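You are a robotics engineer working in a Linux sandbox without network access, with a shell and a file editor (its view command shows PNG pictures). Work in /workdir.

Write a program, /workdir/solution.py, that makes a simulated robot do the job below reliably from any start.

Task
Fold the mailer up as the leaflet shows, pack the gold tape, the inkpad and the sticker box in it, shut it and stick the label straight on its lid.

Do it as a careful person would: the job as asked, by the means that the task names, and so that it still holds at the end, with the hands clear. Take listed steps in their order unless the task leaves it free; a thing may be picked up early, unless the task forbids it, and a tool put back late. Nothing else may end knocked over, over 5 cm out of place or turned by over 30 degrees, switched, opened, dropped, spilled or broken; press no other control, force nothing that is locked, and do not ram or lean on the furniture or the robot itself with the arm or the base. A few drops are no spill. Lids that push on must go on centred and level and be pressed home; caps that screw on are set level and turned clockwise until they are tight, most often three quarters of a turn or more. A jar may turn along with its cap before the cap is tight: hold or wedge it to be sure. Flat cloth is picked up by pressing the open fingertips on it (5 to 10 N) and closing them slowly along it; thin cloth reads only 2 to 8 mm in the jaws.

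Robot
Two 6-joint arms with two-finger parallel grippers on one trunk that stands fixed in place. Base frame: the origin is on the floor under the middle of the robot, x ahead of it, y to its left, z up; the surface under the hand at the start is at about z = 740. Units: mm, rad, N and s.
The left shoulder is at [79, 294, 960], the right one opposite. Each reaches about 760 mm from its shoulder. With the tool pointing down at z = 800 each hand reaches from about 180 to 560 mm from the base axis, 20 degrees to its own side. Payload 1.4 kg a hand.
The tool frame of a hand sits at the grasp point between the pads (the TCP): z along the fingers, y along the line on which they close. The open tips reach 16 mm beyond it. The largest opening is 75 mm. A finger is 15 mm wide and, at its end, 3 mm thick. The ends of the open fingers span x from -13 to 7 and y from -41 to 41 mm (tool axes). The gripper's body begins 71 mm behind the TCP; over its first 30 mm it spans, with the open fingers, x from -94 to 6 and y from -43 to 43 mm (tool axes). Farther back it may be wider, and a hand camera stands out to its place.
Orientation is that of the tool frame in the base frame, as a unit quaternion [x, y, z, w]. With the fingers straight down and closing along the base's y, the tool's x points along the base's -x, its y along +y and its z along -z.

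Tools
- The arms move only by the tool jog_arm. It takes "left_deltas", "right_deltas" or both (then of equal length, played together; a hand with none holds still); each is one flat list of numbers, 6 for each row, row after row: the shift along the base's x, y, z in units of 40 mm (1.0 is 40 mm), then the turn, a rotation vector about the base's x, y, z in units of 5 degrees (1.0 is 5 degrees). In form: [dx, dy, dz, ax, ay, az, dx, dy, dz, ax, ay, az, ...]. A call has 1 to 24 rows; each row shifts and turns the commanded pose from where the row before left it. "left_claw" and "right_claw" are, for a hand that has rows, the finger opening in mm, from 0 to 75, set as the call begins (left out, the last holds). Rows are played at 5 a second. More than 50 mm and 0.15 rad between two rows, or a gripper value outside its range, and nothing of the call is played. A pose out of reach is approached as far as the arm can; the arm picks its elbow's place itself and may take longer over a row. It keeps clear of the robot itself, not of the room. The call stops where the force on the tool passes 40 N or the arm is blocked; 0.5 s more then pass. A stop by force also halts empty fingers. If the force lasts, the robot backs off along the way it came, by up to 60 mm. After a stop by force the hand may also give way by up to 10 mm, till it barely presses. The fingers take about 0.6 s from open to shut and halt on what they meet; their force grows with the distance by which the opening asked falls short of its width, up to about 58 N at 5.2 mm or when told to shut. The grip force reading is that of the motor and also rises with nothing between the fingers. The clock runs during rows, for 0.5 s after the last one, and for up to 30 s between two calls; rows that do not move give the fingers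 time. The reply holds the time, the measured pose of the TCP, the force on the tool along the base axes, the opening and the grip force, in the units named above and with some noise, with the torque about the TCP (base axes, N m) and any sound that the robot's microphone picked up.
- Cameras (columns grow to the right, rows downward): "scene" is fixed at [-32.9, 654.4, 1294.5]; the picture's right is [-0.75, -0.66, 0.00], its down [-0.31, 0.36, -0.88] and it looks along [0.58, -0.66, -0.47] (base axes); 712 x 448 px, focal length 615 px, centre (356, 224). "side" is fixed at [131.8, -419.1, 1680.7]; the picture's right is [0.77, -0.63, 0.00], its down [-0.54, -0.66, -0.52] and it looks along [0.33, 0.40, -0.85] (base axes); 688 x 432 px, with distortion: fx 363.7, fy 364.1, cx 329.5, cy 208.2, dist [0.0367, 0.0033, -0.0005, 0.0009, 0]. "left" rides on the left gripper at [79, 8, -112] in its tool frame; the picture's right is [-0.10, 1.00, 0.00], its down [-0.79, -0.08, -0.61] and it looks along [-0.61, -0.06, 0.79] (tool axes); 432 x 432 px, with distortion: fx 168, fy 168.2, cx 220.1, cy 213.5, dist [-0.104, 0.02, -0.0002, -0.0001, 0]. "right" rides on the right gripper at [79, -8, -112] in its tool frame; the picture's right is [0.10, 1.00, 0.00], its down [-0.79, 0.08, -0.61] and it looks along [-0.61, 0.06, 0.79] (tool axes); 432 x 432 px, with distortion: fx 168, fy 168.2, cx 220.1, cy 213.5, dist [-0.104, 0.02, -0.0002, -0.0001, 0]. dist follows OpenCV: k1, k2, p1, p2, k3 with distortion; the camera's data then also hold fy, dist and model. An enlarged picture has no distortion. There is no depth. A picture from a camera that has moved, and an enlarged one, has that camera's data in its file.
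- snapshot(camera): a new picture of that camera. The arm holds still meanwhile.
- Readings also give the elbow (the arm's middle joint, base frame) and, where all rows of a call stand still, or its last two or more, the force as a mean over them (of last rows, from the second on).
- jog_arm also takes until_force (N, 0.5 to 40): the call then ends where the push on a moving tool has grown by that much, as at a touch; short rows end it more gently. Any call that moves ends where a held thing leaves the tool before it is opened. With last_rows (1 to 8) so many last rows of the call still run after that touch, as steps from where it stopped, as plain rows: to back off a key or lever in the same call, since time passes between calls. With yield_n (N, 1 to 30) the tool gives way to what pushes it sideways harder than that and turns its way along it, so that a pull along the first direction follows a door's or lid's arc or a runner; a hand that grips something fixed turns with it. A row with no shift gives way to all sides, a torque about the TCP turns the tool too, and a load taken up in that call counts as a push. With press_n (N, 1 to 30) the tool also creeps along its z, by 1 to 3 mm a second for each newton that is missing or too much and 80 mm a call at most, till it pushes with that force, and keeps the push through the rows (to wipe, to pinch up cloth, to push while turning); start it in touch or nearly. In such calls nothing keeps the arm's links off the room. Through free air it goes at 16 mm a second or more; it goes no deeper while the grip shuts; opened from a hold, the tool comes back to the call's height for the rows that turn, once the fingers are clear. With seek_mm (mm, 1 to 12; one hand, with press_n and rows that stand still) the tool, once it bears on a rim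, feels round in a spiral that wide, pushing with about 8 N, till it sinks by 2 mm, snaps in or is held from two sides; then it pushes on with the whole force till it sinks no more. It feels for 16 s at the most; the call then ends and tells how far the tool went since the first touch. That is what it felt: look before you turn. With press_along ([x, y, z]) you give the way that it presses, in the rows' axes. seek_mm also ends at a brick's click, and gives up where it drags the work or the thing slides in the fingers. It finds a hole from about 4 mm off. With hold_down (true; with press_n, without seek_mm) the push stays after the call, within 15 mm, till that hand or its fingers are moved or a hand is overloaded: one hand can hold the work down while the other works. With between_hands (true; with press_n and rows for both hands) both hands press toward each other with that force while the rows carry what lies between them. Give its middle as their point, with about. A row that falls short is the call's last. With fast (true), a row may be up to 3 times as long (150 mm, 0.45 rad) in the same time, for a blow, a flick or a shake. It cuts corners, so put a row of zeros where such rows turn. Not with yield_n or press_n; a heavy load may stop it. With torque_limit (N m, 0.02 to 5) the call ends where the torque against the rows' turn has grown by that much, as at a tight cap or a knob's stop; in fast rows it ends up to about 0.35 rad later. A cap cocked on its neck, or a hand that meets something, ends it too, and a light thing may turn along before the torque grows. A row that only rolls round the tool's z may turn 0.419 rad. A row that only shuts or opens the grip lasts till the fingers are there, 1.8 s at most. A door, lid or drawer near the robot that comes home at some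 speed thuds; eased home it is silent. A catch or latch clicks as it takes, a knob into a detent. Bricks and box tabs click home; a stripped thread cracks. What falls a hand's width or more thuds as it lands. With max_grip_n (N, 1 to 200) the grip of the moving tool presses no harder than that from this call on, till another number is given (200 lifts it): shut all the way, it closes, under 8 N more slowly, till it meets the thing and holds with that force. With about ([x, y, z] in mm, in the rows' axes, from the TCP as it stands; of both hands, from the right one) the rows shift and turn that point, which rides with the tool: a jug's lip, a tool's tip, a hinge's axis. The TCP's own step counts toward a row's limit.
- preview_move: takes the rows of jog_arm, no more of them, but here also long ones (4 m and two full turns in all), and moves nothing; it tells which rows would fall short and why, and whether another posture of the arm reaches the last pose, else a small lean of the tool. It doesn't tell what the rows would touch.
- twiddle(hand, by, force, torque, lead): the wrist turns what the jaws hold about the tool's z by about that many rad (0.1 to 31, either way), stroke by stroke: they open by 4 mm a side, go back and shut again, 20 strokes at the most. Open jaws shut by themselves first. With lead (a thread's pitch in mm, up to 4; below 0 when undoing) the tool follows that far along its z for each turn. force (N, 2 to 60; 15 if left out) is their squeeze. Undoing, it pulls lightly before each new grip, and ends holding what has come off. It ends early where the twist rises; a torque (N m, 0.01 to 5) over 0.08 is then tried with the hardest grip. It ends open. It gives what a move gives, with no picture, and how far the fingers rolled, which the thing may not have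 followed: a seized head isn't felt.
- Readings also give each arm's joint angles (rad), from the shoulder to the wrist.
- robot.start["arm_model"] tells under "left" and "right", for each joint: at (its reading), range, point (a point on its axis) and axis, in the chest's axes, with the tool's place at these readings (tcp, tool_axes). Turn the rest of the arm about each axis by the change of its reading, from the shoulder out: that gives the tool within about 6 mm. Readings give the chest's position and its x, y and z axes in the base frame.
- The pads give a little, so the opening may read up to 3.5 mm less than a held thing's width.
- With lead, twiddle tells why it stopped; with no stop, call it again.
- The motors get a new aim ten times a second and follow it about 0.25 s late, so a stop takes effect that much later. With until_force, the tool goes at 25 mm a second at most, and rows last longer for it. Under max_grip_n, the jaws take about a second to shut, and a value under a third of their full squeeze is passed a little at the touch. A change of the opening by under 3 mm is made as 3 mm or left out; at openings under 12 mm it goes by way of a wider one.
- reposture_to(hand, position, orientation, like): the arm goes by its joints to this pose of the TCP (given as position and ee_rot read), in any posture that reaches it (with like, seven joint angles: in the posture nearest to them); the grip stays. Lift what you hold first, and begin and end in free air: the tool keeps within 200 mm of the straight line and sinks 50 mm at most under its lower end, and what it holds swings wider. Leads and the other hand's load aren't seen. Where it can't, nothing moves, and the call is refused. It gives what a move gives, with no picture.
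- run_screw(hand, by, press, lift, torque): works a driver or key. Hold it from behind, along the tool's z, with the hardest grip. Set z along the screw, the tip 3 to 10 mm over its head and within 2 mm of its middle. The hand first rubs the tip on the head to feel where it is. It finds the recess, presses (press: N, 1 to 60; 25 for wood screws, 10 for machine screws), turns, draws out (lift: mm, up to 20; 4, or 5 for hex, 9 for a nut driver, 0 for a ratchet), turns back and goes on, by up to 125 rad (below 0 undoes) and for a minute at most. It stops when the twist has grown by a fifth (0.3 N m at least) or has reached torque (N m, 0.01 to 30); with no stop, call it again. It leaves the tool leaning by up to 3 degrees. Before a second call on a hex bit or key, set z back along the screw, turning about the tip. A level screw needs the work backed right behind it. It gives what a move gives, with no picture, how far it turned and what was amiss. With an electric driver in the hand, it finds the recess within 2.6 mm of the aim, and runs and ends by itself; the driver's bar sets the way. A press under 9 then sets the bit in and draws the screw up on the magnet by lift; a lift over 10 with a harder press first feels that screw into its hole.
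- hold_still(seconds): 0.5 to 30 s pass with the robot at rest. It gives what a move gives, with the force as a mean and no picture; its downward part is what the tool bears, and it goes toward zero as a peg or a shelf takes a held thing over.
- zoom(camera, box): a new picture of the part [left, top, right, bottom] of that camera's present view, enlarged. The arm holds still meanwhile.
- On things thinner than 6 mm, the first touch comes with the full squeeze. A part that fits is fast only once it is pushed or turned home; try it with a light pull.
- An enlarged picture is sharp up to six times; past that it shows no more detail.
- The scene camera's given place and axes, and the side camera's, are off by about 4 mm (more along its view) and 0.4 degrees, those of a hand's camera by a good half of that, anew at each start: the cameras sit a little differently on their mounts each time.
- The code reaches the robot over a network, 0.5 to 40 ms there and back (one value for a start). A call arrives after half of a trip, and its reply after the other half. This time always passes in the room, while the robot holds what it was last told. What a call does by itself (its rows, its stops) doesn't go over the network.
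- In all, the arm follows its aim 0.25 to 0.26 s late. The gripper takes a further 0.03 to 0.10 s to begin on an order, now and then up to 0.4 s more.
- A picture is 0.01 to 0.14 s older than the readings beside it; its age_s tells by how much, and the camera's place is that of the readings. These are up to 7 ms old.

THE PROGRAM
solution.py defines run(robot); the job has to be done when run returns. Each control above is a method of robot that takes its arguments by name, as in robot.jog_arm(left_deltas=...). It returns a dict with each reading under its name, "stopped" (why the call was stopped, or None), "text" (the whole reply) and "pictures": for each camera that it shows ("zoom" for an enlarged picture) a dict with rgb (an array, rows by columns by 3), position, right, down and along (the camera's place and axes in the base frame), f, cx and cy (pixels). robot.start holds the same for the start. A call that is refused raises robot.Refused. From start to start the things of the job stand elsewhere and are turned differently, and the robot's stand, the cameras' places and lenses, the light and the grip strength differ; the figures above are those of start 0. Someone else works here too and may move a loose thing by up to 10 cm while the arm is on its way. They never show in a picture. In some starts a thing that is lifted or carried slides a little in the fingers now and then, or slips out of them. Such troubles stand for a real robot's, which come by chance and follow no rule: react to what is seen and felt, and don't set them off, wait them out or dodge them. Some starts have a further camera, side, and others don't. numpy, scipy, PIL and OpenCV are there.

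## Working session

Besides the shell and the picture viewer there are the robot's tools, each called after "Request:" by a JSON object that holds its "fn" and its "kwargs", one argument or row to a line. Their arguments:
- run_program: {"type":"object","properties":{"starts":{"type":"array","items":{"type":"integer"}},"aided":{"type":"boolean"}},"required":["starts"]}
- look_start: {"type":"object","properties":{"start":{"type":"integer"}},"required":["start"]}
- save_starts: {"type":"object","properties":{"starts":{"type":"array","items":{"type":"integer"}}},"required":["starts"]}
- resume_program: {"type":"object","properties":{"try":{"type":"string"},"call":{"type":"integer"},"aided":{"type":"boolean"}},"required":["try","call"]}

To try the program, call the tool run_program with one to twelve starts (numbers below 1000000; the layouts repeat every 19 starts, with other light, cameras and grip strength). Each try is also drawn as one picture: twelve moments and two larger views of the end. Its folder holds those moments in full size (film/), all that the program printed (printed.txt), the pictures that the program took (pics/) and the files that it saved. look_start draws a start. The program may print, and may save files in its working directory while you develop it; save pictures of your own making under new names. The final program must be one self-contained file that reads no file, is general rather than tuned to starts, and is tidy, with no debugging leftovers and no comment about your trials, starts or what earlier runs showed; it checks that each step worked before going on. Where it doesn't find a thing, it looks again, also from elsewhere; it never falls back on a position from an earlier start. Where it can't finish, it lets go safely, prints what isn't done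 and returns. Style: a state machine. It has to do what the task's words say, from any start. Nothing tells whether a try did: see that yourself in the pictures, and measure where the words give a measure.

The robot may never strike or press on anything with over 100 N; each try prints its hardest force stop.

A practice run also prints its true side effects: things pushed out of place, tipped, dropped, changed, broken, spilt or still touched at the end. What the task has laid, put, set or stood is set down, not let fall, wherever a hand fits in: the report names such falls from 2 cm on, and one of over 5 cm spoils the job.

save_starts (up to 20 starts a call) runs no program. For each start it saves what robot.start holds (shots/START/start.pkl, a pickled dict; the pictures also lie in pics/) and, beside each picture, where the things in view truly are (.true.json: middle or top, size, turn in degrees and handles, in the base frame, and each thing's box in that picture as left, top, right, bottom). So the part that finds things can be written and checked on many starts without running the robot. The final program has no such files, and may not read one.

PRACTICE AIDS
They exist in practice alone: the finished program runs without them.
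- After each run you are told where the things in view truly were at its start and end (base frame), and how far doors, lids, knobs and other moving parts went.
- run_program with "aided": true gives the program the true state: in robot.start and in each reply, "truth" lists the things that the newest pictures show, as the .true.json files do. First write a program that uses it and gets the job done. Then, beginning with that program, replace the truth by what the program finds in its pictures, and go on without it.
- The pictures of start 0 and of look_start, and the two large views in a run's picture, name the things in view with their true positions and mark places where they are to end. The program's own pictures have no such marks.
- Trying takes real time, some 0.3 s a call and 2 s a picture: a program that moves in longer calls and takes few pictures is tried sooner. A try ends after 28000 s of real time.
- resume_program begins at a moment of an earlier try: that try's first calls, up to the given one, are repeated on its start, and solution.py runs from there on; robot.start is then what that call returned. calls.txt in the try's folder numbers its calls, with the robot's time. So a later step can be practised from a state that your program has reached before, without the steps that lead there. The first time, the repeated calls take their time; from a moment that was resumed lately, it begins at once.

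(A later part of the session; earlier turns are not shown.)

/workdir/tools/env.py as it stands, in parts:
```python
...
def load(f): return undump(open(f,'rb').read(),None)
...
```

```bash
cd /workdir; cat src/g_job.py
```

```text
# ---------------------------------------------------------------- the job

HOLD = 12                       # N with which the mailer is held down by its front wall


def strip_of(arm):
    return [arm.name + " " + part for part in ("outer", "top", "inner")]


def ears_of(arm):
    return [arm.name + " " + part for part in ("front ear", "back ear")]


class Folding(Hands):
    """The steps that make a box of the blank."""

    def front_key(self, arm, y, out, angle, tilt=0, push=(0, 0, 0), width=CARD):
        """The hand astride the front wall, with the wall and the floor at some angles."""
        angles = {"front": angle, "floor": tilt}
        t = self.pose(arm, self.spot(arm, "front", angles, -83, y), -90, 0, out, pitch=angle + tilt - 90)
        return Key(t, width, self.toward(arm, push), angles)

    def plan_hoist(self, arm, tilt):
        """Takes the front wall's raised edge and lifts the floor upright by it."""
        def keys_for(y, out, angle):
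            aside = max(0, 51 * np.sin((angle - tilt) * DEG) - 31) * arm.side
            t = self.front_key(arm, y, out, angle - tilt, tilt).frame
            keys = [Key(t @ frame([0, -aside, 10 - back]), 75, angles={"floor": tilt}) for back in (40, 0)]
            for share in np.linspace(0, 1, 7):
                up = 3 + share * 79
                push = 4 * (share > 0) * vec(np.sin(up * DEG), 0, np.cos(up * DEG))
                keys.append(self.front_key(arm, y, out, angle + share * (95 - angle) - up, up, push, 0))
            return keys

        return self.room.choose(arm, keys_for, around((45, 12, 1, 2), (25, 6, 2, 2), (62, 5, 1, 3)), ("front",))

    def raise_front(self, arm):
        flick = arm, "floor", (-102.3, 50), (-1, 0), 45, 1.6
        works = [self.plan_flick(*flick), self.plan_hoist(arm, 12)]
        self.hold(works, 70, 20, around((103, 4, 1, 2), (15, 15, 2, 3), (-90, 10, 2, 2), (31, 6, 2, 2)))
        self.reach(works[0])
        self.look(arm, scene=False)
        self.flick(*flick)
        self.mailer.expect("floor", 13, 6)
        self.look(arm, scene=False)

    def raise_front2(self, arm):
        plan = self.plan_hoist(arm, self.mailer.angle("floor"))
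        self.reach(plan)
        self.follow(plan, plan.keys[1:2], 60)
        self.follow(plan, plan.keys[2:3], 15, 2)
        self.follow(plan, plan.keys[3:], 70, 1)
        self.robot.hold_still(seconds=5)
        self.follow(plan, [key._replace(push=0 * Z) for key in plan.keys[-2:4:-1]], 90)
        other = self.rig.other(arm)
        self.stand_by(other)
        keys = [self.front_key(arm, 45, 25, a, t, (-1 * (t <= 0), 0, -3 * (t <= 0)), 0) for a, t in ((45, 34), (66, 14), (85, 0), (100, -1), (112, -1))]
        self.follow(plan, keys, 70, 1)
        self.mailer.expect("floor", 0, 1)
        self.mailer.expect("back", 48, 8)
        self.mailer.expect("front", 106, 4)
        self.belief.loosen("lid", 3)
        self.look(other, arm, slid=10)
        self.mark('gripped')  #DEV

    def release_front(self, arm, angle):
        """Eases the front wall back to where it rests and lets it go."""
        self.rig.move(arm, self.front_key(arm, 45, 25, angle).frame, speed=60, push=np.zeros(3))
        self.rig.grip(arm, 40)
        self.rig.move(arm, arm.goal() @ frame(-55 * Z))
        self.mailer.expect("front", angle - 5, 8)

    def plan_back(self, arm, cranks=4):
        """Sweeps the lid upright by its wing, grips that and cranks the back wall over."""
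        start = self.mailer.angle("back")

        def keys_for(out, x, most):
            def key(angle, width, push=(0, 0, 0), away=0):
                cock = max(0, 92 - angle)
                point = self.spot(arm, "back", {"back": angle}, x, 100)
                t = self.pose(arm, point, -90, 0, out, pitch=90 - angle - cock)
                aside = (196 - x) * np.sin(cock * DEG) - width / 2 + away if width else 0
                return Key(t @ frame(arm.side * aside * Y), width, self.toward(arm, push), {"back": min(angle, LIMIT)})

            keys = [key(start, 75, away=10)] + [key(a, 75) for a in np.linspace(start, 92, 4)] + [key(92, 0)]
            keys.insert(0, keys[0]._replace(frame=shifted(keys[0].frame, self.toward(arm, (0, 45, 15)))))
            return keys + [key(a, 0, (-1, 0, -4)) for a in np.linspace(105, most, cranks)]

        return self.room.choose(arm, keys_for, around((30, 5, 1, 4), (172, 10, 2, 0), (143, 7, 3, 0)), ("lid", "flap", arm.name + " wing"), enough=4)

    def set_front(self, arm):
        def plan_push():
            return self.plan_bend(arm, "front", (-83, 30), 230, [(-45, 15, 33)])

        plan = plan_push()
        self.reach(plan)
        self.hold([plan], 26, 22, around((24, 4, 1, 1), (15, 12, 2, 3), (-90, 15, 1, 3), (37, 6, 2, 1)))
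        self.look(arm, scene=False)
        plan = plan_push()
        self.reach(plan)
        self.bend(plan, "front", 150, 12)
        self.rig.move(arm, arm.goal() @ frame(-40 * Z))
        self.look(arm, slid=3)
        self.mark('front')  #DEV

    def set_back(self, arm):
        plan, other = self.plan_back(arm), self.rig.other(arm)
        self.reach(plan)
        self.hold([Plan(arm, plan.keys[:7], plan.shapes[:7], 0)], 30, 20,
                  around((-5, 5, 1, 1), (35, 12, 2, 3), (-90, 15, 1, 1), (31, 6, 2, 1)))
        self.follow(plan, plan.keys[1:6], 70, 1)
        self.follow(plan, plan.keys[6:7], 45, 2)
        self.let_go(other)
        self.mailer.expect("back", 92, 4)
        self.stand_by(other)
        self.follow(plan, plan.keys[7:], 70, 1)
        self.S('cranked')  #DEV
        self.robot.hold_still(seconds=8)
        self.follow(plan, [key._replace(push=0.5 * key.push) for key in plan.keys[-2:6:-1]], 50)
        self.rig.grip(arm, 75, 6)
        self.rig.move(arm, arm.goal() @ frame(-70 * Z))
        self.mailer.expect("back", 82, 8)
        self.belief.loosen("lid", 5)
        self.look(other, arm, slid=10)
        self.mark('back')  #DEV

    def place_for(self, plan_works, yaw=0):
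        """A place of the mailer that suits some pieces of work, and the space that they take up there."""
        place = self.room.best_place(plan_works, around((405, 25, 4, 3), (20, 30, 4, 6), (yaw, 12, 1, 1)))
        with self.mailer.supposing({"place": place}):
            return place, sum((work.shapes for work in plan_works()), [])

    def take_along(self, arm, keys_for, options, touch, place, others):
        """Grips the card, slides it to a place and holds it down there, clear of some other shapes."""
        now = self.mailer.frame
        options = [(cost, option) for cost, option in options if self.room.spare(arm, keys_for(*option)[:2], touch)[0] > 1]
        with self.mailer.supposing({"place": place}):
            plan = self.room.choose(arm, keys_for, options, touch, others, enough=5)
            keys = [key._replace(frame=now @ inverse(self.mailer.frame) @ key.frame) for key in plan.keys[:3]]
        self.reach(plan._replace(keys=keys))
        self.follow(plan, keys[1:2], 60)
        self.follow(plan, keys[2:], 60, 3)
        if arm.width < 1:
            raise Trouble("the card is not in the jaws")
        self.follow(plan, plan.keys[2:3], 50)
        self.follow(plan, [plan.keys[3]._replace(push=-2 * Z)], 15)
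        self.rig.press(arm, plan.keys[3].push)
        self.belief.reset("place", place, [2, 2, 1])
        return plan

    def grip_front(self, arm, place, others=()):
        angle, held = self.mailer.angle("front"), 91 if self.latched else 84

        def keys_for(y, out):
            key = self.front_key(arm, y, out, angle, width=36)
            return [key._replace(frame=key.frame @ frame(-45 * Z)), key, key._replace(width=0),
                    self.front_key(arm, y, out, held, 0, (0, 0, -HOLD), 0),
                    self.front_key(arm, y, out, held - 8, 8 if self.latched else 11, (0, 0, 1), 0)]

        plan = self.take_along(arm, keys_for, around((50, 8, 2, 2), (25, 5, 3, 4)), ("front",), place, others)
        self.mailer.expect("front", min(held, 90), 2)
        return plan

    def ungrip(self, arm, width=36, away=55):
        if arm.push.any():
            self.rig.press(arm, np.zeros(3), rows=2)
        self.rig.grip(arm, width)
        self.rig.move(arm, arm.goal() @ frame(-away * Z))

    def plan_ear(self, arm, which):
        name = "%s %s ear" % (arm.name, which)
        if which == "front":
            return self.plan_bend(arm, name, (-75, 119), 55, [(-5, 3, 31), (52, 5, 32), (58, 4, 31)])
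        return self.plan_bend(arm, name, (74, 120), 55, [(21, 3, 36), (50, 12, 35), (72, 17, 34), (60, 30, 39)])

    def fold_ear(self, arm, which):
        plan = self.plan_ear(arm, which)
        self.reach(plan)
        self.bend(plan, "%s %s ear" % (arm.name, which), 140, 5)
        self.rig.move(arm, arm.goal() @ frame(-45 * Z))

    def side_key(self, arm, x, back, y, z, width, out=0, push=(0, 0, 0), angles=(90, 90, 90)):
        """The hand at a side wall, its jaws closing across that."""
        t = self.pose(arm, vec(x, y, z), 0, 0, out) @ frame(axes=turn(-back * DEG * Y))
        return Key(t, width, self.toward(arm, push), dict(zip(strip_of(arm), angles)))

    def plan_sweep(self, arm):
        """Gets under a side strip and sweeps it up and over the ears."""
        strip = strip_of(arm)

        def keys_for(x, first, back):
            keys = [self.side_key(arm, x, first, y, z, 0, 44, angles=(a, 0, 0)) for y, z, a in ((214, 16, 0), (208, 4, 0), (186, 4, 6))]
            for a, b, out, width in ((15, 0, 44, 0), (30, 0, 41, 0), (50, 0, 34, 0), (70, 0, 25, 0), (90, 0, 17, 0),
                                     (91, 22, 14, 28), (91, 46, 14, 56), (91, 70, 17, 56), (91, 92, 20, 56)):
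                angles = dict(zip(strip, (a, b, 0)))
                _, y, z = self.spot(arm, strip[2], angles, x, 176, 0)
                way = min(a + 1.3 * b, 175) * DEG
                key = self.side_key(arm, x, np.interp(a, (15, 90), (first, back)), y, z, width, out,
                                    (2.3 if b else 1.3) * vec(0, -np.sin(way), np.cos(way)), (a, b, 0))
                keys.append(key._replace(frame=self.against(key.frame, 0, strip[2], angles)[0] @ frame(arm.side * width / 2 * Y)))
            return keys + [self.side_key(arm, x, back, 74, 44, 40, 19, (0, -0.5, -2.5), (90, 80, 20)),
                           self.side_key(arm, x, back, 82, 40, 22, 12, (0, 0, -4), (90, 80, 45))]

        return self.room.choose(arm, keys_for, around((-14, 6, 2, 1), (12, 7, 1, 2), (24, 4, 2, 3)), ("board", *strip, *ears_of(arm)), enough=5)

    def plan_latch(self, arm):
        """Pushes the inner wall down with the open fingers, pinches it home and rocks its tab into the slot."""
        def keys_for(x, back):
            keys = [self.side_key(arm, x, back, *rest) for rest in (
                (82, 41, 22, 12, (0, 0, -4), (90, 88, 35)), (83, 30, 22, 5, (0, 0, -4), (90, 90, 55)),
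                (80, 12, 30, 0, (0, 0, -1), (90, 90, 62)), (87.6, 13, 0))]
            corner = carry(self.mailer.frame, [0, arm.side * 90, 52])
            return keys + [keys[-1]._replace(frame=about(corner, self.toward(arm, X) * arm.side * rock * DEG) @ keys[-1].frame,
                                             push=-10 * Z) for rock in (0, 10, 21)]

        return self.room.choose(arm, keys_for, around((-14, 6, 2, 1), (24, 4, 2, 3)),
                                ("board", "floor", *strip_of(arm), *ears_of(arm)), enough=3)

    def seat(self, arm):
        """Presses on top of a side wall, so that its tab goes all the way in."""
        def keys_for(x, out, back):
            return [Key(self.pose(arm, vec(x, 87, z), -90, back, out), 24, -push * Z) for z, push in ((68, 0), (55, 1), (52, 16))]

        plan = self.room.choose(arm, keys_for, around((-8, 6, 2, 1), (0, 5, 1, 2), (0, 4, 0, 2)), (*strip_of(arm), *ears_of(arm)),
                                self.room.other(arm), enough=5)
        self.reach(plan)
        self.rig.settle(arm, within=1.5, tries=2)
        self.follow(plan, plan.keys[1:2], 25)
        self.follow(plan, plan.keys[2:], 4, 5)
        self.S('seated', arm)  #DEV
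        self.let_go(arm)

    def fold_ears(self, arm):
        def plan_works():
            works = [self.plan_ear(arm, "back"), self.plan_ear(arm, "front")]
            with self.mailer.supposing(dict.fromkeys(ears_of(arm), 88)):
                return works + [self.plan_sweep(arm)]

        other = self.rig.other(arm)
        self.holder = self.grip_front(other, *self.place_for(plan_works))
        self.reach(self.plan_ear(arm, "back"))
        self.look(arm, other, slid=4)
        self.fold_ear(arm, "back")
        self.fold_ear(arm, "front")
        self.belief.loosen("back", 8)
        self.look(arm, other, slid=5)
        views = [self.close_up(arm.name, carry(self.mailer.frame, [0, arm.side * 95, 35]), 75)]
        self.before(views)  #DEV
        for name in ears_of(arm):
            angle, merit = self.mailer.gauge(views, name, 0, 120)
            self.mailer.expect(name, angle, 3)
            log(name, angle, '%.2f' % merit, (100 * self.mailer.merits[::3]).round())  #DEV
        self.mark(arm.name + '_ears')  #DEV

    def roll(self, arm):
        other, holder = self.rig.other(arm), self.holder
        plan = self.plan_sweep(arm)
        self.reach(plan)
        self.follow(holder, holder.keys[4:], 30, 1)
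        self.follow(plan, plan.keys[1:3], 30)
        self.S('under', arm)  #DEV
        self.follow(holder, [holder.keys[3]._replace(push=0 * Z)], 30)
        self.rig.press(other, -HOLD * Z)
        self.mailer.expect(arm.name + " outer", 5, 3)
        self.look(other, slid=4)
        plan = self.plan_sweep(arm)
        self.follow(plan, plan.keys[3:8], 50)
        self.follow(plan, plan.keys[8:12], 35, 1)
        self.S('astride', arm)  #DEV
        self.follow(plan, plan.keys[12:13], 20, 1)
        self.S('D', arm)  #DEV
        self.follow(plan, plan.keys[13:], 20, 12)
        self.S('E', arm)  #DEV
        for name, angle, spread in zip(strip_of(arm), (89, 92 if self.latched else 70, 40), (3, 8, 14)):
            self.mailer.expect(name, angle, spread)
        for name in ears_of(arm):
            self.mailer.expect(name, 90, 0.5)
        self.ungrip(other)
        self.look(other, slid=6)
        upright = self.mailer.angle("back") > 86
        if upright:
            self.stand_by(other)
        else:
            prop = self.plan_back(other, 0)
            self.reach(prop)
            self.follow(prop, prop.keys[1:6], 70)
            self.follow(prop, prop.keys[6:7], 45, 2)
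            self.mailer.expect("back", 90, 3)
            self.belief.loosen("lid", 2)
            self.look(arm, slid=4)
        self.upright = upright
        self.mark(arm.name + '_swept')  #DEV

    def latch(self, arm):
        other, upright = self.rig.other(arm), self.upright
        plan, clicks = self.plan_latch(arm), self.rig.clicks
        self.follow(plan, plan.keys[:2], 20, 8)
        self.S('forked', arm)  #DEV
        if gap(arm.hand(), arm.goal())[0] > 14:
            raise Trouble("the inner wall does not go down")
        self.follow(plan, plan.keys[2:3], 30)
        self.follow(plan, plan.keys[3:4], 20, 3)
        self.S('pinched', arm)  #DEV
        self.follow(plan, plan.keys[4:], 35, 2, max_grip_n=22)
        self.S('rocked', arm)  #DEV
        self.rig.press(arm, np.zeros(3), rest=1)
        self.rig.grip(arm, 50, max_grip_n=200)
        self.rig.move(arm, arm.goal() @ frame(-10 * Z), shifted(plan.keys[3].frame @ frame(-55 * Z), 10 * Z), speed=70)
        for name, angle in zip((*strip_of(arm), "front", "back"), (89.5, 88, 92, 88, 88)):
            self.mailer.expect(name, angle, 1.5)
        self.look(arm, slid=5)
        self.seat(arm)
        if not upright:
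            self.ungrip(other, 60, 60)
        self.stand_by(arm)
        self.look(arm, other, slid=10)
        if self.rig.clicks == clicks:
            raise Trouble("the tab has not clicked")
        self.latched.append(arm.name)
        self.mark(arm.name + '_rolled')  #DEV
```

```bash
cd /workdir; cat src/h_finish.py src/dev.py exp/common.py exp/e1.py exp/e2.py tools/build.py tools/dry.py
```

```text
# ---------------------------------------------------------------- packing, shutting and labelling

GOODS = {"gold tape": 40, "inkpad": 34, "sticker box": 44}      # their widths
GOODS_HEIGHT = 16
LID_TOP = 52.5


class Job(Folding):
    """The steps that fill the box, shut it and label it."""

    @staticmethod
    def round_thing(foot, yaw, lean):
        """The hand frame with level jaws round a low thing that stands at a point."""
        t = frame(foot, turn(yaw * DEG * Z) @ pointing(0, (-lean, 0)))
        return shifted(t @ frame(-6 * X), 3 * Z) @ frame((9 - lean / 12) * vec(np.cos(lean * DEG), 0, -np.sin(lean * DEG)))

    def plan_pick(self, arm, name):
        """Gives a plan to grip one of the goods, and how far the hand leans in it."""
        thing = self.room.blocks[name]
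        foot = carry(thing.frame, -GOODS_HEIGHT / 2 * Z)
        ahead = np.arctan2(*(foot - arm.points[0])[1::-1]) / DEG
        square = name != "gold tape"

        def keys_for(yaw, lean, width):
            t = self.round_thing(foot, yaw, lean)
            return [Key(shifted(t, 28 * Z), width), Key(t, width), Key(shifted(t, 68 * Z), GOODS[name])]

        yaws = ahead + wrapped(heading(thing.frame) / DEG - ahead, 10) + np.arange(-90, 61, 10)
        askew = abs(wrapped(yaws - heading(thing.frame) / DEG, 90)) * square
        options = [(off / 7 + abs(yaw - ahead + 20) / 60 + abs(lean - 18) / 12 + (28 - spare) / 6, (yaw, lean, GOODS[name] + spare))
                   for yaw, off in zip(yaws, askew) if off < 35 for lean in (0, 10, 18, 24, 30, 35, 39, 43) for spare in (28, 18)]
        plan = self.room.choose(arm, keys_for, sorted(options), (name, "board"), self.room.other(arm), 5)
        return plan, np.arccos(-plan.keys[0].frame[2, 2]) / DEG

    def plan_lay(self, arm, name, lean):
        """Lowers one of the goods into its slot. The hand may lean a little less than when it took hold."""
        def keys_for(x, y, yaw, tip):
            foot = carry(self.mailer.frame, [x, y, CARD - 1 + GOODS[name] / 2 * np.sin(tip * DEG)])
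            t = self.round_thing(foot, yaw + heading(self.mailer.frame) / DEG, lean - tip)
            return [Key(shifted(t, up * Z), GOODS[name] + 8) for up in (66, 30, 0)]

        options = around((-3, 3, 1, 1), (self.slots[name], 4, 2, 1), (-90, 8, 1, 1), (np.clip(lean - 30, 0, 8), 4, 0, 2))
        return self.room.choose(arm, keys_for, options, ("floor", "board", *GOODS), enough=3)

    def share_out(self, arm):
        """Lines the goods up across the box and turns that end on to the arm, whose wrist then passes the lid."""
        leans = {name: self.plan_pick(arm, name)[1] for name in GOODS}
        order = sorted(GOODS, key=leans.get, reverse=True)
        edges = np.cumsum([-74] + [GOODS[name] + 8 for name in order])
        self.slots = dict(zip(order, (edges[1:] + edges[:-1]) / 2))
        other = self.rig.other(arm)
        self.grip_front(other, self.place_for(lambda: [self.plan_lay(arm, *entry) for entry in leans.items()], 40)[0])
        self.ungrip(other)
        self.stand_by(other)
        self.look(other, slid=5)

    def pack(self, arm, name):
        self.reach(self.plan_pick(arm, name)[0])
        self.locate(name, arm)
        plan, lean = self.plan_pick(arm, name)
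        self.reach(plan)
        self.rig.settle(arm, within=2, tries=2)
        self.follow(plan, plan.keys[1:2], 40, 1)
        self.rig.grip(arm, 0, 7, max_grip_n=14)
        self.rig.move(arm, plan.keys[2].frame, speed=80)
        thing = self.room.blocks.pop(name)
        arm.cargo = [(inverse(plan.keys[1].frame) @ thing.frame, *thing.solid())]
        log(name, 'lean %.0f' % lean, 'width', arm.width)  #DEV
        self.room.travel(arm, self.plan_lay(arm, name, lean).keys[0].frame, speed=150)
        self.look(arm, slid=3)
        plan = self.plan_lay(arm, name, lean)
        self.rig.move(arm, plan.keys[0].frame, speed=40)
        self.rig.settle(arm, within=1.5, tries=2)
        self.rig.move(arm, plan.keys[-1].frame, speed=45, rest=1)
        self.W(arm, 1)  #DEV
        thing.frame = arm.hand() @ arm.cargo.pop()[0]
        self.room.blocks[name] = thing
        self.rig.grip(arm, min(arm.width + 10, 75), max_grip_n=200)
        self.rig.move(arm, plan.keys[0].frame, speed=60)
        self.locate(name, arm)
        log('laid', carry(inverse(self.mailer.frame), self.room.blocks[name].frame[:3, 3]), self.slots[name])  #DEV

    def lid_key(self, arm, name, x, y, out, width, push=(0, 0, 0), **angles):
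        """The hand astride the lid or its flap, with these at some angles."""
        now = {**self.mailer.angles(), **angles}
        pitch = 90 - now["back"] - now["lid"] - now["flap"] * (name == "flap")
        return Key(self.pose(arm, self.spot(arm, name, angles, x, y), -90, 0, out, pitch=pitch), width, self.toward(arm, push), angles)

    def plan_wing(self, arm):
        """Twists a wing square in the jaws, as a push would bend the lid instead, then pushes it on with one finger."""
        name, start = arm.name + " wing", self.mailer.angle(arm.name + " wing")

        def keys_for(out, x, twisted):
            def swung(angle):
                frames = panel_frames(self.mailer.frame, {**self.mailer.angles(), name: angle})
                return frames[name] @ inverse(frames["lid"]) @ self.lid_key(arm, "lid", x, 111, out, 0).frame

            def key(angle, width=0, away=0):
                return Key(swung(angle) @ frame(-away * Z), width, angles={name: angle})

            def push(angle, force):
                corner = carry(swung(angle), [-6.5, arm.side * CARD / 2, 0])
                t = frame(corner, swung(twisted)[:3, :3]) @ frame([6.5, -arm.side * 15, 0])
                way = 0.7 * (angle - 90) * DEG
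                return Key(t, 30, self.toward(arm, force * vec(np.sin(way), -np.cos(way), 0)), {name: angle})

            return [key(start, 30, 40), key(start, 30), *map(key, np.linspace(start, twisted, 5)),
                    *(push(angle, 3.4) for angle in np.linspace(twisted + 5, 146, 5)), push(110, 2), key(twisted, 30), key(twisted, 30, 40)]

        return self.room.choose(arm, keys_for, around((50, 5, 1, 2), (154, 6, 1, 1), (82, 8, 1, 0)), (name,), enough=4)

    def fold_wing(self, arm):
        name, other = arm.name + " wing", self.rig.other(arm)
        self.grip_front(other, *self.place_for(lambda: [self.plan_wing(arm)]))
        self.reach(self.plan_wing(arm))
        self.look(arm, other, slid=4)
        plan = self.plan_wing(arm)
        self.reach(plan)
        self.rig.settle(arm, within=1.5, tries=2)
        self.follow(plan, plan.keys[1:3], 50, 2)
        self.follow(plan, plan.keys[3:7], 70)
        self.S('twisted', arm)  #DEV
        self.drive(plan, plan.keys[7:12], 8)
        self.robot.hold_still(seconds=8)
        self.S('held', arm)  #DEV
        self.follow(plan, plan.keys[12:], 70)
        self.ungrip(other)
        self.stand_by(other)
        self.belief.loosen("lid", 4)
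        self.mailer.expect(name, 80, 20)
        self.look(arm, other, slid=5)
        views = [self.close_up(hand.name, carry(self.mailer.frame, [30, arm.side * 80, 105]), 70) for hand in (arm, other)]
        self.before(views)  #DEV
        angle, merit = self.mailer.gauge(views, name, 0, 120)
        log(angle, merit)  #DEV
        self.mailer.expect(name, angle, 3)
        self.mark(arm.name + '_wing')  #DEV

    def plan_twist(self, arm):
        """Takes the flap by its edge and turns it over, while pressing the box on the board."""
        def keys_for(y, out, most):
            def key(angle, width, push=(0, 0, 0)):
                return self.lid_key(arm, "flap", 224, y, out, width, push, flap=angle)

            first = key(self.mailer.angle("flap"), 36)
            return [first._replace(frame=first.frame @ frame(-40 * Z)), first, first._replace(width=0),
                    *(key(angle, 0, (2.2, 0, -4)) for angle in np.linspace(first.angles["flap"] + 8, most, 5))]

        return self.room.choose(arm, keys_for, around((40, 8, 1, 1), (36, 6, 3, 2), (85, 5, 3, 0)), ("flap",), enough=4)

    def twist_flap(self, arm):
        plan = self.plan_twist(arm)
        self.reach(plan)
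        self.follow(plan, plan.keys[1:3], 60, 3)
        self.follow(plan, plan.keys[3:], 70, 1)
        self.mailer.expect("flap", plan.keys[-1].angles["flap"] - 4, 5)
        self.belief.loosen("lid", 4)
        self.look(arm, self.rig.other(arm), slid=5)
        self.mark('twist')  #DEV

    def plan_shut(self, arm):
        """Pushes the flap on down with one open finger, pinches it against the lid and cranks that over the box."""
        start, lid = self.mailer.angle("flap"), self.mailer.angle("lid")

        def keys_for(y, out, most):
            keys = []
            for angle in np.linspace(start, 108, 3):
                t = self.pose(arm, self.spot(arm, "flap", {"flap": angle}, 226, y, 0), -90, 0, out, pitch=-lid)
                t = self.against(t, 0, "flap", {"flap": angle})[0] @ frame(arm.side * 17 * Y)
                keys.append(Key(t, 34, self.toward(arm, (1.5, 0, -6.5)) * (angle > start), {"flap": angle}))
            keys.insert(0, keys[0]._replace(frame=shifted(keys[0].frame, 15 * Z)))
            for angle in (lid, *np.linspace(lid + 6, most, 5)):
                x, push = (191, (0.5, 0, -6)) if angle == lid else (186, (0, 0, -4))
                key = self.lid_key(arm, "lid", x, y, out, 26, push, flap=125, lid=angle)
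                keys.append(key._replace(frame=key.frame @ frame(-arm.side * (26 - CARD) / 2 * Y)))
            return keys

        return self.room.choose(arm, keys_for, around((25, 8, 2, 2), (35, 5, 2, 3), (72, 3, 1, 0)), ("flap", "lid"), enough=4)

    def plan_press(self, arm, angle, others):
        """Takes over the lid with the closed fingertips and presses it down."""
        def keys_for(y, yaw, out):
            def key(lid, push, above=0):
                t = self.pose(arm, self.spot(arm, "lid", {"lid": lid}, 180, y, 0), yaw, 5, out)
                return Key(shifted(self.against(t, 0, "lid", {"lid": lid})[0], above * Z), 0, -push * Z, {"lid": lid})

            return [key(angle, 0, 18), key(angle, 0), key(angle + 4, 3), key(90, 5)]

        return self.room.choose(arm, keys_for, around((45, 8, 2, 3), (-45, 20, 2, 2), (25, 5, 2, 3)), ("lid", "flap"), others, 6)

    def shut(self, arm):
        other, plan = self.rig.other(arm), self.plan_shut(arm)
        self.reach(plan)
        self.follow(plan, [plan.keys[1], plan.keys[1]._replace(push=-4 * Z)], 30, 1)
        self.rig.press(other, np.zeros(3), rows=2)
        self.rig.grip(other, 20)
        self.rig.move(other, other.goal() @ frame(-50 * Z))
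        self.S('handed', arm)  #DEV
        self.follow(plan, plan.keys[2:4], 30, 1)
        self.S('108', arm)  #DEV
        self.follow(plan, plan.keys[4:5], 30, 1)
        self.S('118', arm)  #DEV
        self.mailer.expect("flap", 125, 6)
        self.stand_by(other)
        self.follow(plan, plan.keys[5:], 60, 1)
        self.S('cranked')  #DEV
        angle = plan.keys[-1].angles["lid"]
        self.mailer.expect("lid", angle, 4)
        self.look(other, slid=6)
        press = self.plan_press(other, self.mailer.angle("lid"), self.room.other(other))
        self.reach(press)
        self.follow(press, press.keys[1:3], 25)
        self.S('taken over')  #DEV
        self.rig.press(arm, np.zeros(3))
        self.rig.move(arm, arm.goal() @ frame(-70 * Z), speed=40)
        self.S('out')  #DEV
        self.follow(press, press.keys[3:], 20, 2)
        self.S('down')  #DEV
        self.rig.press(other, -12 * Z, rest=10)
        self.S('pressed')  #DEV
        self.let_go(other)
        self.rig.move(other, shifted(other.goal(), 60 * Z))
        for name in ("lid", "flap"):
            self.mailer.expect(name, 89, 3)
        self.look(arm, other, slid=6)
        self.mark('shut')  #DEV

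    @staticmethod
    def on_corner(arm, end, out, dip, shift=(0, 0, 0)):
        """In a label's frame, the hand that holds one of its near corners, bent up by dip."""
        axes = turn(-90 * DEG * Y) @ pointing(-90 * arm.side, (0, arm.side * out))
        return frame([-9.3, 37 * end, 0], turn(dip * DEG * Y)) @ frame(vec(-9.4, 0, 0) + shift, axes)

    def plan_peel(self, arm, label):
        """Takes a corner that overhangs the feeder and rolls it up, so that the label peels off along its length."""
        def keys_for(end, out, dip):
            deeper, lower = 18.7 * (1 - np.cos(min(dip, 44) * DEG)), max(0, 18.7 * np.sin(dip * DEG) - 8)
            keys = [Key(label @ self.on_corner(arm, end, out, dip, shift), 26)
                    for shift in ((-30, 0, -lower), (deeper, 0, -lower), (deeper, 0, 0))]
            for roll, y, z in ((0, 0, 0), (16, 0, 1), (28, 3, 12), (28, 12, 32), (28, 24, 52), (28, 34, 70), (20, 36, 88)):
                peeled = frame([0, -end * y, z]) @ about(26 * end * Y, end * roll * DEG * X)
                keys.append(Key(label @ peeled @ self.on_corner(arm, end, out, dip), 0))
            return keys

        return self.room.choose(arm, keys_for, around((1, 2, 1, 0), (20, 10, 4, 1), (23, 6, 0, 5)), ("label",), enough=5)

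    def plan_stick(self, arm, end, out, askew=np.eye(4)):
        """Sets the label's far edge on the lid, lowers the rest round that edge and draws the finger out from under it."""
        label = self.mailer.frame @ frame(LID_TOP * Z) @ inverse(askew)

        def keys_for(dip):
            keys = [Key(label @ frame(up * Z) @ about(28 * X, tilt * DEG * Y) @ about(37 * end * Y, -end * tilt / 5 * DEG * X)
                        @ self.on_corner(arm, end, out, dip - tilt), 0) for up, tilt in ((30, dip), (9, dip), (0, dip), (0, dip / 2), (0, 0))]
            free = label @ self.on_corner(arm, end, out, dip, (0, 0, 6))
            return keys + [Key(free, 12), Key(shifted(free, self.toward(arm, (-30, 0, 3))), 12)]

        return self.room.choose(arm, keys_for, around((22, 4, 0, 5)), ("lid", "flap", "front"), enough=5)

    def plan_dabs(self, arm, spots, others):
        """Presses on some spots of the lid with the closed fingertips."""
        def keys_for(yaw, out):
            return [Key(self.pose(arm, vec(x, arm.side * y, LID_TOP + up), yaw, -3, out), 0, -push * Z)
                    for k, (x, y) in enumerate(spots) for up, push in ((7 if k else 30, 0), (2, 0), (0, 4), (0, 4), (7, 0))]

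        return self.room.choose(arm, keys_for, around((-80, 20, 0, 3), (0, 5, 0, 5)), ("lid",), others, 8)

    def stick_label(self, arm):
        other = self.rig.other(arm)
        end, out = 1, 10
        self.reach(self.plan_stick(arm, end, out))
        self.stand_by(other)
        self.look(other, slid=2)
        self.close_up(other.name, carry(self.mailer.frame, 90 * Z), 80)
        plan = self.plan_stick(arm, end, out)
        self.follow(plan, plan.keys[1:2], 30)
        self.rig.settle(arm)
        self.L('hover', arm)  #DEV
        self.follow(plan, plan.keys[2:5], 15, 1)
        self.L('laid', arm)  #DEV
        dab = self.plan_dabs(other, [(3, -5 * end)], plan.shapes[4:])
        self.reach(dab)
        self.follow(dab, dab.keys[1:4], 25, 1)
        self.L('dabbed', arm)  #DEV
        self.follow(plan, plan.keys[5:6], 30, 2)
        self.L('open', arm)  #DEV
        self.follow(plan, plan.keys[6:], 15, 1)
        self.L('out', arm)  #DEV
        self.stand_by(arm)
        self.follow(dab, dab.keys[4:], 25)
        dab = self.plan_dabs(other, lattice((19, -19, 3), (-35 * end, 35 * end, 6)), self.room.other(other))
        self.follow(dab, dab.keys, 40)
        self.stand_by(other)
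        for hand in self.rig.arms: self.close_up(hand.name, carry(self.mailer.frame, 54 * Z), 110)
        self.L('end', arm)  #DEV


# ================================================================ DEV ONLY
import pickle, base64, zlib, time, traceback, json
np.set_printoptions(precision=1, suppress=True, linewidth=220)
TN = {"front": "front wall", "back": "back wall", "lid": "lid", "flap": "tuck flap"}
for _s in ("left ", "right "):
    TN.update({_s + "front ear": _s + "front ear", _s + "back ear": _s + "back ear", _s + "wing": _s + "lid wing",
               _s + "outer": _s + "outer wall", _s + "top": _s + "wall top", _s + "inner": _s + "inner wall"})
SHORT = {n: (''.join(w[0] for w in n.split()).upper() if ' ' in n else n) for n in HINGES}


class Tap:
    """Counts calls, keeps the last truth, prints unusual replies."""
    def __init__(self, robot, n=0):
        self._r, self.n, self.start, self.Refused = robot, n, robot.start, robot.Refused
        self.truth = robot.start.get('truth') or []
        self.t = 0; self.truths = []
    def __getattr__(self, name):
        if name.startswith('__'): raise AttributeError(name)
        def call(**kw):
            r = getattr(self._r, name)(**kw)
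            self.n += 1
            if r.get('truth'): self.truth = r['truth']
            if name in ('zoom', 'snapshot'): self.truths.append(r.get('truth') or [])
            self.t = r.get('time', self.t)
            if name not in ('zoom', 'snapshot', 'preview_move'):
                self.last = r
                for line in r['text'].split('\n'):
                    if not line.startswith(('time', 'left_', 'right_', 'chest', 'left joints allow', 'right joints allow')):
                        print('   !', self.n, line[:300])
            return r
        return call


def truth_of(tr):
    T = {t['name']: t for t in tr}
    return T, {n: T['mailer ' + TN[n]]['now'] for n in TN if 'mailer ' + TN[n] in T}


def overlay(view, mailer, name, scale=2):
    im = cv2.resize(view.rgb.astype('u1')[:, :, ::-1], None, fx=scale, fy=scale, interpolation=cv2.INTER_CUBIC)
    if hasattr(view, 'marks'):
        for p, o, f in zip(*view.marks):
            cv2.circle(im, tuple(np.round((p + .5) * scale - .5).astype(int).tolist()), 1, (0, 255, 0) if f and abs(o) < 1 else (0, 0, 255), -1)
    cv2.imwrite(name, im)


class _P(pickle.Pickler):
    def persistent_id(self, o):
        if isinstance(o, Tap): return 'tap'
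        if isinstance(o, type) and globals().get(o.__name__) is o and o.__module__ == Tap.__module__: return 'cls:' + o.__name__


def dump(obj, name):
    with open(name, 'wb') as f: _P(f).dump(obj)


def undump(data, tap):
    import io
    u = pickle.Unpickler(io.BytesIO(data)); u.persistent_load = lambda p: tap if p == 'tap' else globals()[p[4:]]
    return u.load()


def log(*a):
    print(*[np.array2string(x, precision=1, separator=',').replace(' ', '').replace('.,', ',').replace('.]', ']') if isinstance(x, np.ndarray) else x for x in a])
DRY = False


class Lab(Job if 'Job' in globals() else Hands):
    def truth(s):
        T, A = truth_of(s.robot.truth); m = T.get('mailer')
        return A, m and vec(*m['centre'], wrapped(m['yaw'] + 90, 360), m['tilt'])
    def S(s, tag, arm=None, sync=False, p=(0, 0, 40), rad=200):
        if arm and not isinstance(arm, str): s.view(arm.name)
        else:
            cam = arm or ('side' if 'side' in s.fixed else 'scene'); v = s.fixed[cam]; P = carry(s.mailer.frame, p); u = v.project(P); h = v.focal[0] * rad / np.linalg.norm(P - v.eye)
            s.view(cam, np.r_[np.maximum(u - [h, h * .63], 0), np.minimum(u + [h, h * .63], v.size)])
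        A, m = s.truth()
        log('#%d' % s.robot.n, tag, s.brief(A), m)
        if sync:
            for n, a in A.items(): s.mailer.expect(n, a, .5)
            if m is not None: s.belief.reset('place', m[[0, 1, 3]], .5)
        return A
    LOUD = 0
    def before(s, views):
        keep = [v.rgb for v in views]
        for v in views: v.rgb = v.rgb.astype('u1')
        dump((views, s.mailer, s.robot.truths[-len(views):]), f'v{s.robot.n}.pkl')
        for v, k in zip(views, keep): v.rgb = k
    def report(s, views, seen):
        s.robot.truth = sum(s.robot.truths[-len(views):], [])
        A, m = s.truth()
        log('#%d' % s.robot.n, 'saw', '%.2f' % seen, s.brief(A), ' '.join(f'{SHORT[n]}={a:.0f}({s.mailer.angle(n):.0f})' for n, a in A.items() if abs(s.mailer.angle(n) - a) > 3.5), *(['at', s.belief['place']] if m is None else ['at', m[[0, 1, 3]], 'err', s.belief['place'] - m[[0, 1, 3]]]))
    def brief(s, A):
        old = s.__dict__.setdefault('told', {}); new = {n: a for n, a in A.items() if abs(a - old.get(n, 0)) > 2}; old.update(new)
        return ' '.join(f'{SHORT[n]}={a:.0f}' for n, a in new.items())
    def W(s, a, level=0):
        M = inverse(s.mailer.frame)
        if level <= s.LOUD: log('    ', a.name[0], (M @ a.hand())[:3, 3].round(), 'miss', (M[:3, :3] @ (a.hand()[:3, 3] - a.goal()[:3, 3])).round(), 'F', a.force.round(), 'w', a.width)
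    def locate(s, name, arm=None):
        for c in ([arm.name] if arm else []) + ['left', 'scene']:
            if name in s.room.blocks: s.close_up(c, s.room.blocks[name].frame[:3, 3], 110)
            else: s.view(c)
            t = truth_of(s.robot.truth)[0].get(name)
            if t: s.room.blocks[name] = Block(frame(t['centre'], turn(Z * t['yaw'] * DEG)), t['size'], 2); return True
    def L(s, tag, arm):
        for c in ('scene', 'side')[:1 + ('side' in s.fixed)]: s.close_up(c, arm.hand()[:3, 3] + 20 * X, 90)
        s.robot.truth = sum(s.robot.truths[-2:], []); T, A = truth_of(s.robot.truth)
        log('#%d' % s.robot.n, tag, *[vec(*t['centre'], t['yaw'], *t['foot_top_z'][:2 * (n == 'label')]) for n, t in T.items() if 'label' in n], arm.hand()[:3, 3])
    def mark(s, name):
        dump((s, s.robot.n), f'ck_{name}.pkl'); print('CHECKPOINT', name, s.robot.n, 't', s.robot.t)
    def setup(s):
        rig = s.rig
        for v in s.fixed.values(): v.rgb = None
        T, _ = truth_of(s.robot.truth); _, m = s.truth()
        s.belief.reset('place', m[[0, 1, 3]], .3)
        fr = lambda t: frame(t['centre'], turn(Z * (t['yaw'] + 90) * DEG))
        b = fr(T['blue project board']) if 'blue project board' in T else s.mailer.frame @ frame([73, 0, -6])
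        s.room.blocks.update(board=Block(b, (370, 800, 12), 3), table=Block(b @ frame([150, 0, -26]), (700, 1600, 40), 3), leaflet=Block(b @ frame([300, 0, 120]), (100, 800, 260), 5),
                             feeder=Block(fr(T['label']) @ frame([58, 0, -38]), (122, 120, 75), 4), label=Block(fr(T['label']), (56, 85, 2), 6))
        s.room.blocks.update({n: Block(fr(T[n]), T[n]['size'], 3) for n in ('gold tape', 'inkpad', 'sticker box') if n in T})
        for k, (x, y, z, yaw, back, out) in enumerate([(-40, 120, 90, -25, 0, 0), (20, 110, 90, -60, 0, 20), (-60, 120, 70, 10, 15, 15)]):
            rig.move_both({a: [s.pose(a, vec(x, y, z), yaw, back, out)] for a in rig.arms}, rest=3, speed=200)
            for a in rig.arms:
                rig.learn_drag(a)
                if k < 1: s.view(a.name, [95, 110, 345, 300]).find_fingers()
            s.look(*rig.arms, slid=0.01, scene=k == 2)
        s.latched, s.packed = [], []
        s.mark('cal')


def run(robot):
    tap = Tap(robot)
    if RESUME:
        lab, tap.n = undump(zlib.decompress(base64.b64decode(RESUME)), tap)
        for o, d in ((lab.rig, dict(clicks=0)),):
            for k, v in d.items(): o.__dict__.setdefault(k, v)
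        for c in ('left', 'right'):
            if c not in lab.fixed: lab.fixed[c] = lab.view(c); lab.fixed[c].rgb = None
        lab.__dict__.setdefault('latched', [a.name for a in lab.rig.arms if lab.mailer.angle(a.name + ' inner') > 60])
        lab.room.hasty = False
        for a in lab.rig.arms: a.__dict__.setdefault('cargo', []); a.limits[2, 0] = .55
        lab.__dict__.setdefault('packed', [])
    else:
        lab = Lab(tap); lab.setup()
    try:
        experiment(lab, lab.rig, lab.left, lab.right)
    except Exception:
        print(traceback.format_exc().split("\n")[-2][:300], [(f.name, f.lineno) for f in traceback.extract_tb(__import__("sys").exc_info()[2])][1:])


def why(s, plan, touch=()):
    q = None
    for k in plan.keys:
        q = plan.arm.solve(k.frame, q); S = Shape(plan.arm, q, k.width)
        d = sorted((round(S.distance(p, [j for j in range(10) if j != i])), SHORT[n], i) for n, p in s.room.card(k.angles).items() for i in range(10) if not (n in touch and i in FINGERTIPS))
        log(vec(*(k.angles or {}).values()).round(), carry(inverse(s.mailer.frame), k.frame[:3, 3]).round(), d[:3])
def experiment(s, rig, L, R):
    s.raise_front(L); s.raise_front2(L); s.robot.hold_still(seconds=4); s.release_front(L, 70); s.look(L, slid=3)
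    s.set_front(L); s.set_back(L)
    for a in (L, R):
        s.fold_ears(a); s.roll(a)
def experiment(s, rig, L, R):
    s.LOUD=1; s.room.blocks.pop('label')
    s.stick_label(R)
#!/usr/bin/env python3
"""build.py exp/file.py [checkpoint.pkl]  -> solution.py for an experiment"""
import sys,glob,base64,zlib
src=''.join(open(f).read() for f in sorted(glob.glob('/workdir/src/[a-z]_*.py')))+open('/workdir/src/dev.py').read()+open('/workdir/exp/common.py').read()+'\n\n'+open('/workdir/exp/prim.py').read()+'\n\n'+open(sys.argv[1]).read()
res=base64.b64encode(zlib.compress(open(sys.argv[2],'rb').read())).decode() if len(sys.argv)>2 else ''
open('/workdir/solution.py','w').write(src+f'\nRESUME = {res!r}\n')
compile(src,'solution.py','exec')
#!/usr/bin/env python3
"""kinematic dry run of solution.py: dry.py LAYOUT [x y]  (uses the checkpoint built in, if any)"""
import sys,pickle,glob,json,os,time,numpy as np
G={'__name__':'sol'};exec(compile(open('/workdir/solution.py').read(),'solution.py','exec'),G)
s=int(sys.argv[1])%19;st=pickle.load(open(f'/workdir/shots/{s}/start.pkl','rb'))
T={}
for f in glob.glob(f'/workdir/shots/{s}/pics/*.true.json'):
    d=json.load(open(f))
    for t in (d if isinstance(d,list) else d['things']): T[t['name']]=t
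if len(sys.argv)>2: T['mailer']['centre'][:2]=map(float,sys.argv[2:4]);T['mailer']['yaw']=-90
st['truth']=[t for n,t in T.items() if not n.startswith('mailer ')]
class Fake:
    start=st;Refused=RuntimeError
    def snapshot(s,camera,box=None): return {'pictures':{camera:st['pictures'][camera]}}
    zoom=snapshot
    def reposture_to(s,**k): return {"text":"time"}
    def hold_still(s,seconds): tm[0]+=seconds; return {"text":"time"}
tm=[0]
def send(self,orders,claws=None,**o):
    self.clicks+=1;tm[0]+=max(map(len,orders.values()))*.2+.5
    for a,r in orders.items():
        S=G['Shape'];o=self.other(a);O=[S(o,o.sent,o.claw),S(o,o.aim,o.claw)]
        d=np.array([[min(x.distance(y.skin),y.distance(x.skin)) for y in O] for x in [S(a,q,a.claw) for q in r[::2]]])
        if d.min()<int(os.environ.get('NEAR',14)): print('    near other',a.name,d.min(0).round(),'row',d.min(1).argmin()*2,'of',len(r))
        a.sent=r[-1];a.q=a.aim.copy();a.force=np.zeros(3)
        if claws and a in claws:a.claw=claws[a];a.width=max(a.claw,2)
G['Rig'].hear=lambda s,r:r;G['Rig'].send=send;G['Mailer'].match=lambda *a,**k:(99,100);G['dump']=lambda *a:0
G['Mailer'].merits=np.zeros(3);G['Mailer'].gauge=lambda s,v,h,a,b:(88,1);G['Mailer'].track=lambda *a,**k:1
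for n in('report','before','W','S','mark','L'): setattr(G['Lab'],n,lambda *a,**k:{})
G['View'].find_fingers=lambda s:True;G['DRY']=True
os.chdir('/tmp');t0=time.time()
G['run'](Fake());print('dry done',round(tm[0]),'s; cpu',round(time.time()-t0))
```

```bash
cd /workdir; sed -n 24,48p src/b_arm.py; cat tools/env.py tools/mont.py tools/pics.sh tools/last.sh tools/ed.py exp/prim.py; ls shots/0 shots/0/pics; python3 -c "
import json
d=json.load(open('shots/0/pics/'+[f for f in __import__('os').listdir('shots/0/pics') if 'scene.true' in f][0]))
print(json.dumps(d)[:2500])"; python3 tools/mont.py /tmp/m.png 4 480 $(for i in $(seq 0 18); do ls shots/$i/pics/*scene.png; done)
```

```text
        hull((-128, -12, 70, -14, 14), (-148, -12, 70, -14, 14))]


class Arm:
    """Kinematics of one arm, its errors as calibrated so far, and what it was last told."""

    def __init__(self, name, start, belief):
        model = start["arm_model"][name]
        chest = frame(start["chest position"], Rotation.from_matrix(np.transpose(start["chest axes"])).as_matrix())
        self.name, self.side, self.belief = name, (1 if name == "left" else -1), belief
        self.zero = vec(*model["at"])[JOINTS]
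        self.limits = vec(*model["range"])[JOINTS]
        self.limits[2, 0] = 0.55                                # a straighter elbow is unsteady
        self.points = carry(chest, vec(*model["point"])[JOINTS])
        self.axes = unit(vec(*model["axis"])[JOINTS]) @ chest[:3, :3].T
        self.tool = chest @ frame(model["tcp"], Rotation.from_matrix(np.transpose(model["tool_axes"])).as_matrix())
        self.mount = frame(-TIP * Z) @ inverse(self.tool) @ camera_frame(start["pictures"][name])
        self.q, self.aim, self.sent = self.zero.copy(), self.zero.copy(), self.zero.copy()
        self.way = np.zeros(6)                                  # how each joint last turned
        self.drag = np.tile(vec(8, 20, 16, 11, 13, 12) / 1000, (2, 1))  # lag by friction, down and up
        self.lean = np.zeros(6)                                 # which way each command leads
        self.push, self.force = np.zeros(3), np.zeros(3)
        self.claw = self.width = start[name + "_grip_width"]
        self.cargo = []                                         # what the hand carries, as solids in its frame
        self.adrift = False                                     # the robot's own aim is not known exactly
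import glob,sys
_src=''.join(open(f).read() for f in sorted(glob.glob('/workdir/src/[a-z]_*.py')))+open('/workdir/src/dev.py').read()+open('/workdir/exp/common.py').read()
open('/tmp/envsrc.py','w').write(_src)
exec(compile(_src,'/tmp/envsrc.py','exec'),globals())
def load(f): return undump(open(f,'rb').read(),None)
def lastrun(): return sorted(glob.glob('/workdir/runs/*/'))[-1]
def tile(ims,cols,out='/tmp/m.png'):
    H=max(i.shape[0] for i in ims);W=max(i.shape[1] for i in ims);M=np.zeros((H*((len(ims)+cols-1)//cols),W*cols,3),'u1')
    for k,i in enumerate(ims):M[k//cols*H:k//cols*H+i.shape[0],k%cols*W:k%cols*W+i.shape[1]]=i
    cv2.imwrite(out,M)
def start_of(n):
    st=pickle.load(open(f'/workdir/shots/{n}/start.pkl','rb'));T={}
    for f in glob.glob(f'/workdir/shots/{n}/pics/*.true.json'):
        d=json.load(open(f))
        for t in (d if isinstance(d,list) else d['things']): T[t['name']]=t
    return st,T
fr = lambda t: frame(t['centre'], turn(Z * (t['yaw'] + 90) * DEG))
#!/usr/bin/env python3
import sys
from PIL import Image, ImageDraw
def mont(files,out,cols=2,w=None,label=True):
    ims=[Image.open(f).convert('RGB') for f in files]
    if w: ims=[i.resize((w,int(i.height*w/i.width)),Image.LANCZOS) for i in ims]
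    W=max(i.width for i in ims);H=max(i.height for i in ims)
    rows=(len(ims)+cols-1)//cols
    M=Image.new('RGB',(W*cols,H*rows))
    for k,i in enumerate(ims):
        if label:
            d=ImageDraw.Draw(i); t='/'.join(files[k].split('/')[-3:]); d.rectangle([0,0,6*len(t),11],fill=(0,0,0)); d.text((0,0),t,fill=(255,255,0))
        M.paste(i,((k%cols)*W,(k//cols)*H))
    M.save(out)
if __name__=='__main__':
    out,cols,w=sys.argv[1],int(sys.argv[2]),int(sys.argv[3])
    mont(sys.argv[4:],out,cols,w or None)
#!/bin/bash
# pics.sh cols width [first] [count]: montage of the newest run's program pictures -> /tmp/m.png
D=${RUN:-$(ls -d /workdir/runs/*/ | sort | tail -1)}
/workdir/tools/mont.py /tmp/m.png $1 $2 $(ls $D/pics/*.png | grep -v /000_ | grep -E "${PAT:-.}" | tail -n +${3:-1} | head -${4:-100})
#!/bin/bash
# print the newest run's output
D=$(ls -d /workdir/runs/*/ | sort | tail -1); echo $D; grep -v '^[ .-]*$' $D/printed.txt | cut -c1-${1:-230}
def sub(f,a,b):
    f='/workdir/'+f if '/' in f else __import__('glob').glob('/workdir/src/'+f+'_*.py')[0]
    t=open(f).read(); assert t.count(a)==1,(f,t.count(a),a); open(f,'w').write(t.replace(a,b))
def put(f,name,text):
    """replace the method or function `name` (with decorators) by text"""
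    import ast
    f='/workdir/'+f if '/' in f else __import__('glob').glob('/workdir/src/'+f+'_*.py')[0]
    t=open(f).read(); n=[n for n in ast.walk(ast.parse(t)) if isinstance(n,(ast.FunctionDef,ast.ClassDef)) and n.name==name]; assert len(n)==1,(name,len(n)); n=n[0]
    L=t.split('\n'); a=min([n.lineno]+[d.lineno for d in n.decorator_list])-1
    L[a:n.end_lineno+(0 if text else 1)]=text.strip('\n').split('\n') if text else []
    open(f,'w').write('\n'.join(L))

shots/0:
pics
start.pkl

shots/0/pics:
000_left.json
000_left.png
000_left.true.json
000_right.json
000_right.png
000_right.true.json
000_scene.json
000_scene.png
000_scene.true.json
000_side.json
000_side.png
000_side.true.json
{"time_s": 0.0, "things": [{"name": "mailer", "centre": [474.0, -51.0, 753.0], "size": [181.0, 103.0, 3.0], "yaw": -84.0, "tilt": 0, "foot_top_z": [752.0, 755.0], "box": [350, 233, 461, 301]}, {"name": "gold tape", "centre": [622.0, 376.0, 760.0], "size": [40.0, 40.0, 16.0], "yaw": 85.0, "tilt": 0, "foot_top_z": [752.0, 768.0], "box": [107, 337, 141, 366]}, {"name": "mailer inside", "top": [478.0, -50.0, 755.0], "size": [137.0, 76.0], "yaw": -84.0}, {"name": "inkpad", "centre": [671.0, 239.0, 760.0], "size": [34.0, 34.0, 16.0], "yaw": -163.0, "tilt": 0, "foot_top_z": [752.0, 768.0], "box": [172, 281, 204, 305]}, {"name": "sticker box", "centre": [672.0, 169.0, 760.0], "size": [44.0, 44.0, 16.0], "yaw": 176.0, "tilt": 0, "foot_top_z": [752.0, 768.0], "box": [205, 259, 245, 288]}, {"name": "label", "centre": [552.0, -279.0, 827.0], "size": [85.0, 56.0, 0.0], "yaw": -89.0, "tilt": 0, "foot_top_z": [827.0, 828.0], "box": [423, 159, 472, 180]}, {"name": "mailer left inner wall", "centre": [457.0, 122.0, 753.0], "handles": [[455.0, 139.0, 753.0]], "moves": "turns", "axis": [1.0, 0.1, 0.0],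 "pivot": [459.0, 97.0, 753.0], "now": -0.0, "shut_open": [90.0, 0.0], "box": [309, 296, 382, 337]}, {"name": "mailer left front ear", "centre": [388.0, 51.0, 753.0], "handles": [[390.0, 68.0, 753.0]], "moves": "turns", "axis": [1.0, 0.1, 0.0], "pivot": [388.0, 29.0, 753.0], "now": -0.0, "shut_open": [90.0, 0.0], "box": [392, 300, 434, 324]}, {"name": "mailer left wall top", "centre": [460.0, 94.0, 753.0], "moves": "turns", "axis": [1.0, 0.1, 0.0], "pivot": [460.0, 90.0, 753.0], "now": -0.0, "shut_open": [90.0, 0.0], "box": [329, 294, 384, 319]}, {"name": "mailer left outer wall", "centre": [462.0, 65.0, 753.0], "moves": "turns", "axis": [1.0, 0.1, 0.0], "pivot": [465.0, 40.0, 753.0], "now": 0.0, "shut_open": [90.0, 0.0], "box": [329, 278, 405, 318]}, {"name": "mailer left back ear", "centre": [538.0, 66.0, 753.0], "handles": [[533.0, 82.0, 753.0]], "moves": "turns", "axis": [1.0, 0.1, 0.0], "pivot": [543.0, 44.0, 753.0], "now": 0.0, "shut_open": [90.0, 0.0], "box": [316, 268, 349, 291]}, {"name": "blue project board", "centre": [516.0, 10.0, 746.0], "size": [800.0, 370.0, 12.0], "yaw": -89.0, "tilt": 0, "foot_top_z": [740.0, 752.0], "box": [73, 182, 503, 448]}, {"name": "mailer front wall", "centre": [397.0, -58.0, 753.0], "moves": "turns", "axis": [-0.1, 1.0, 0.0], "pivot": [422.0, -56.0, 753.0], "now": 0.0, "shut_open": [90.0, 0.0], "box": [406, 250, 487, 311]}, {"name": "ma
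```

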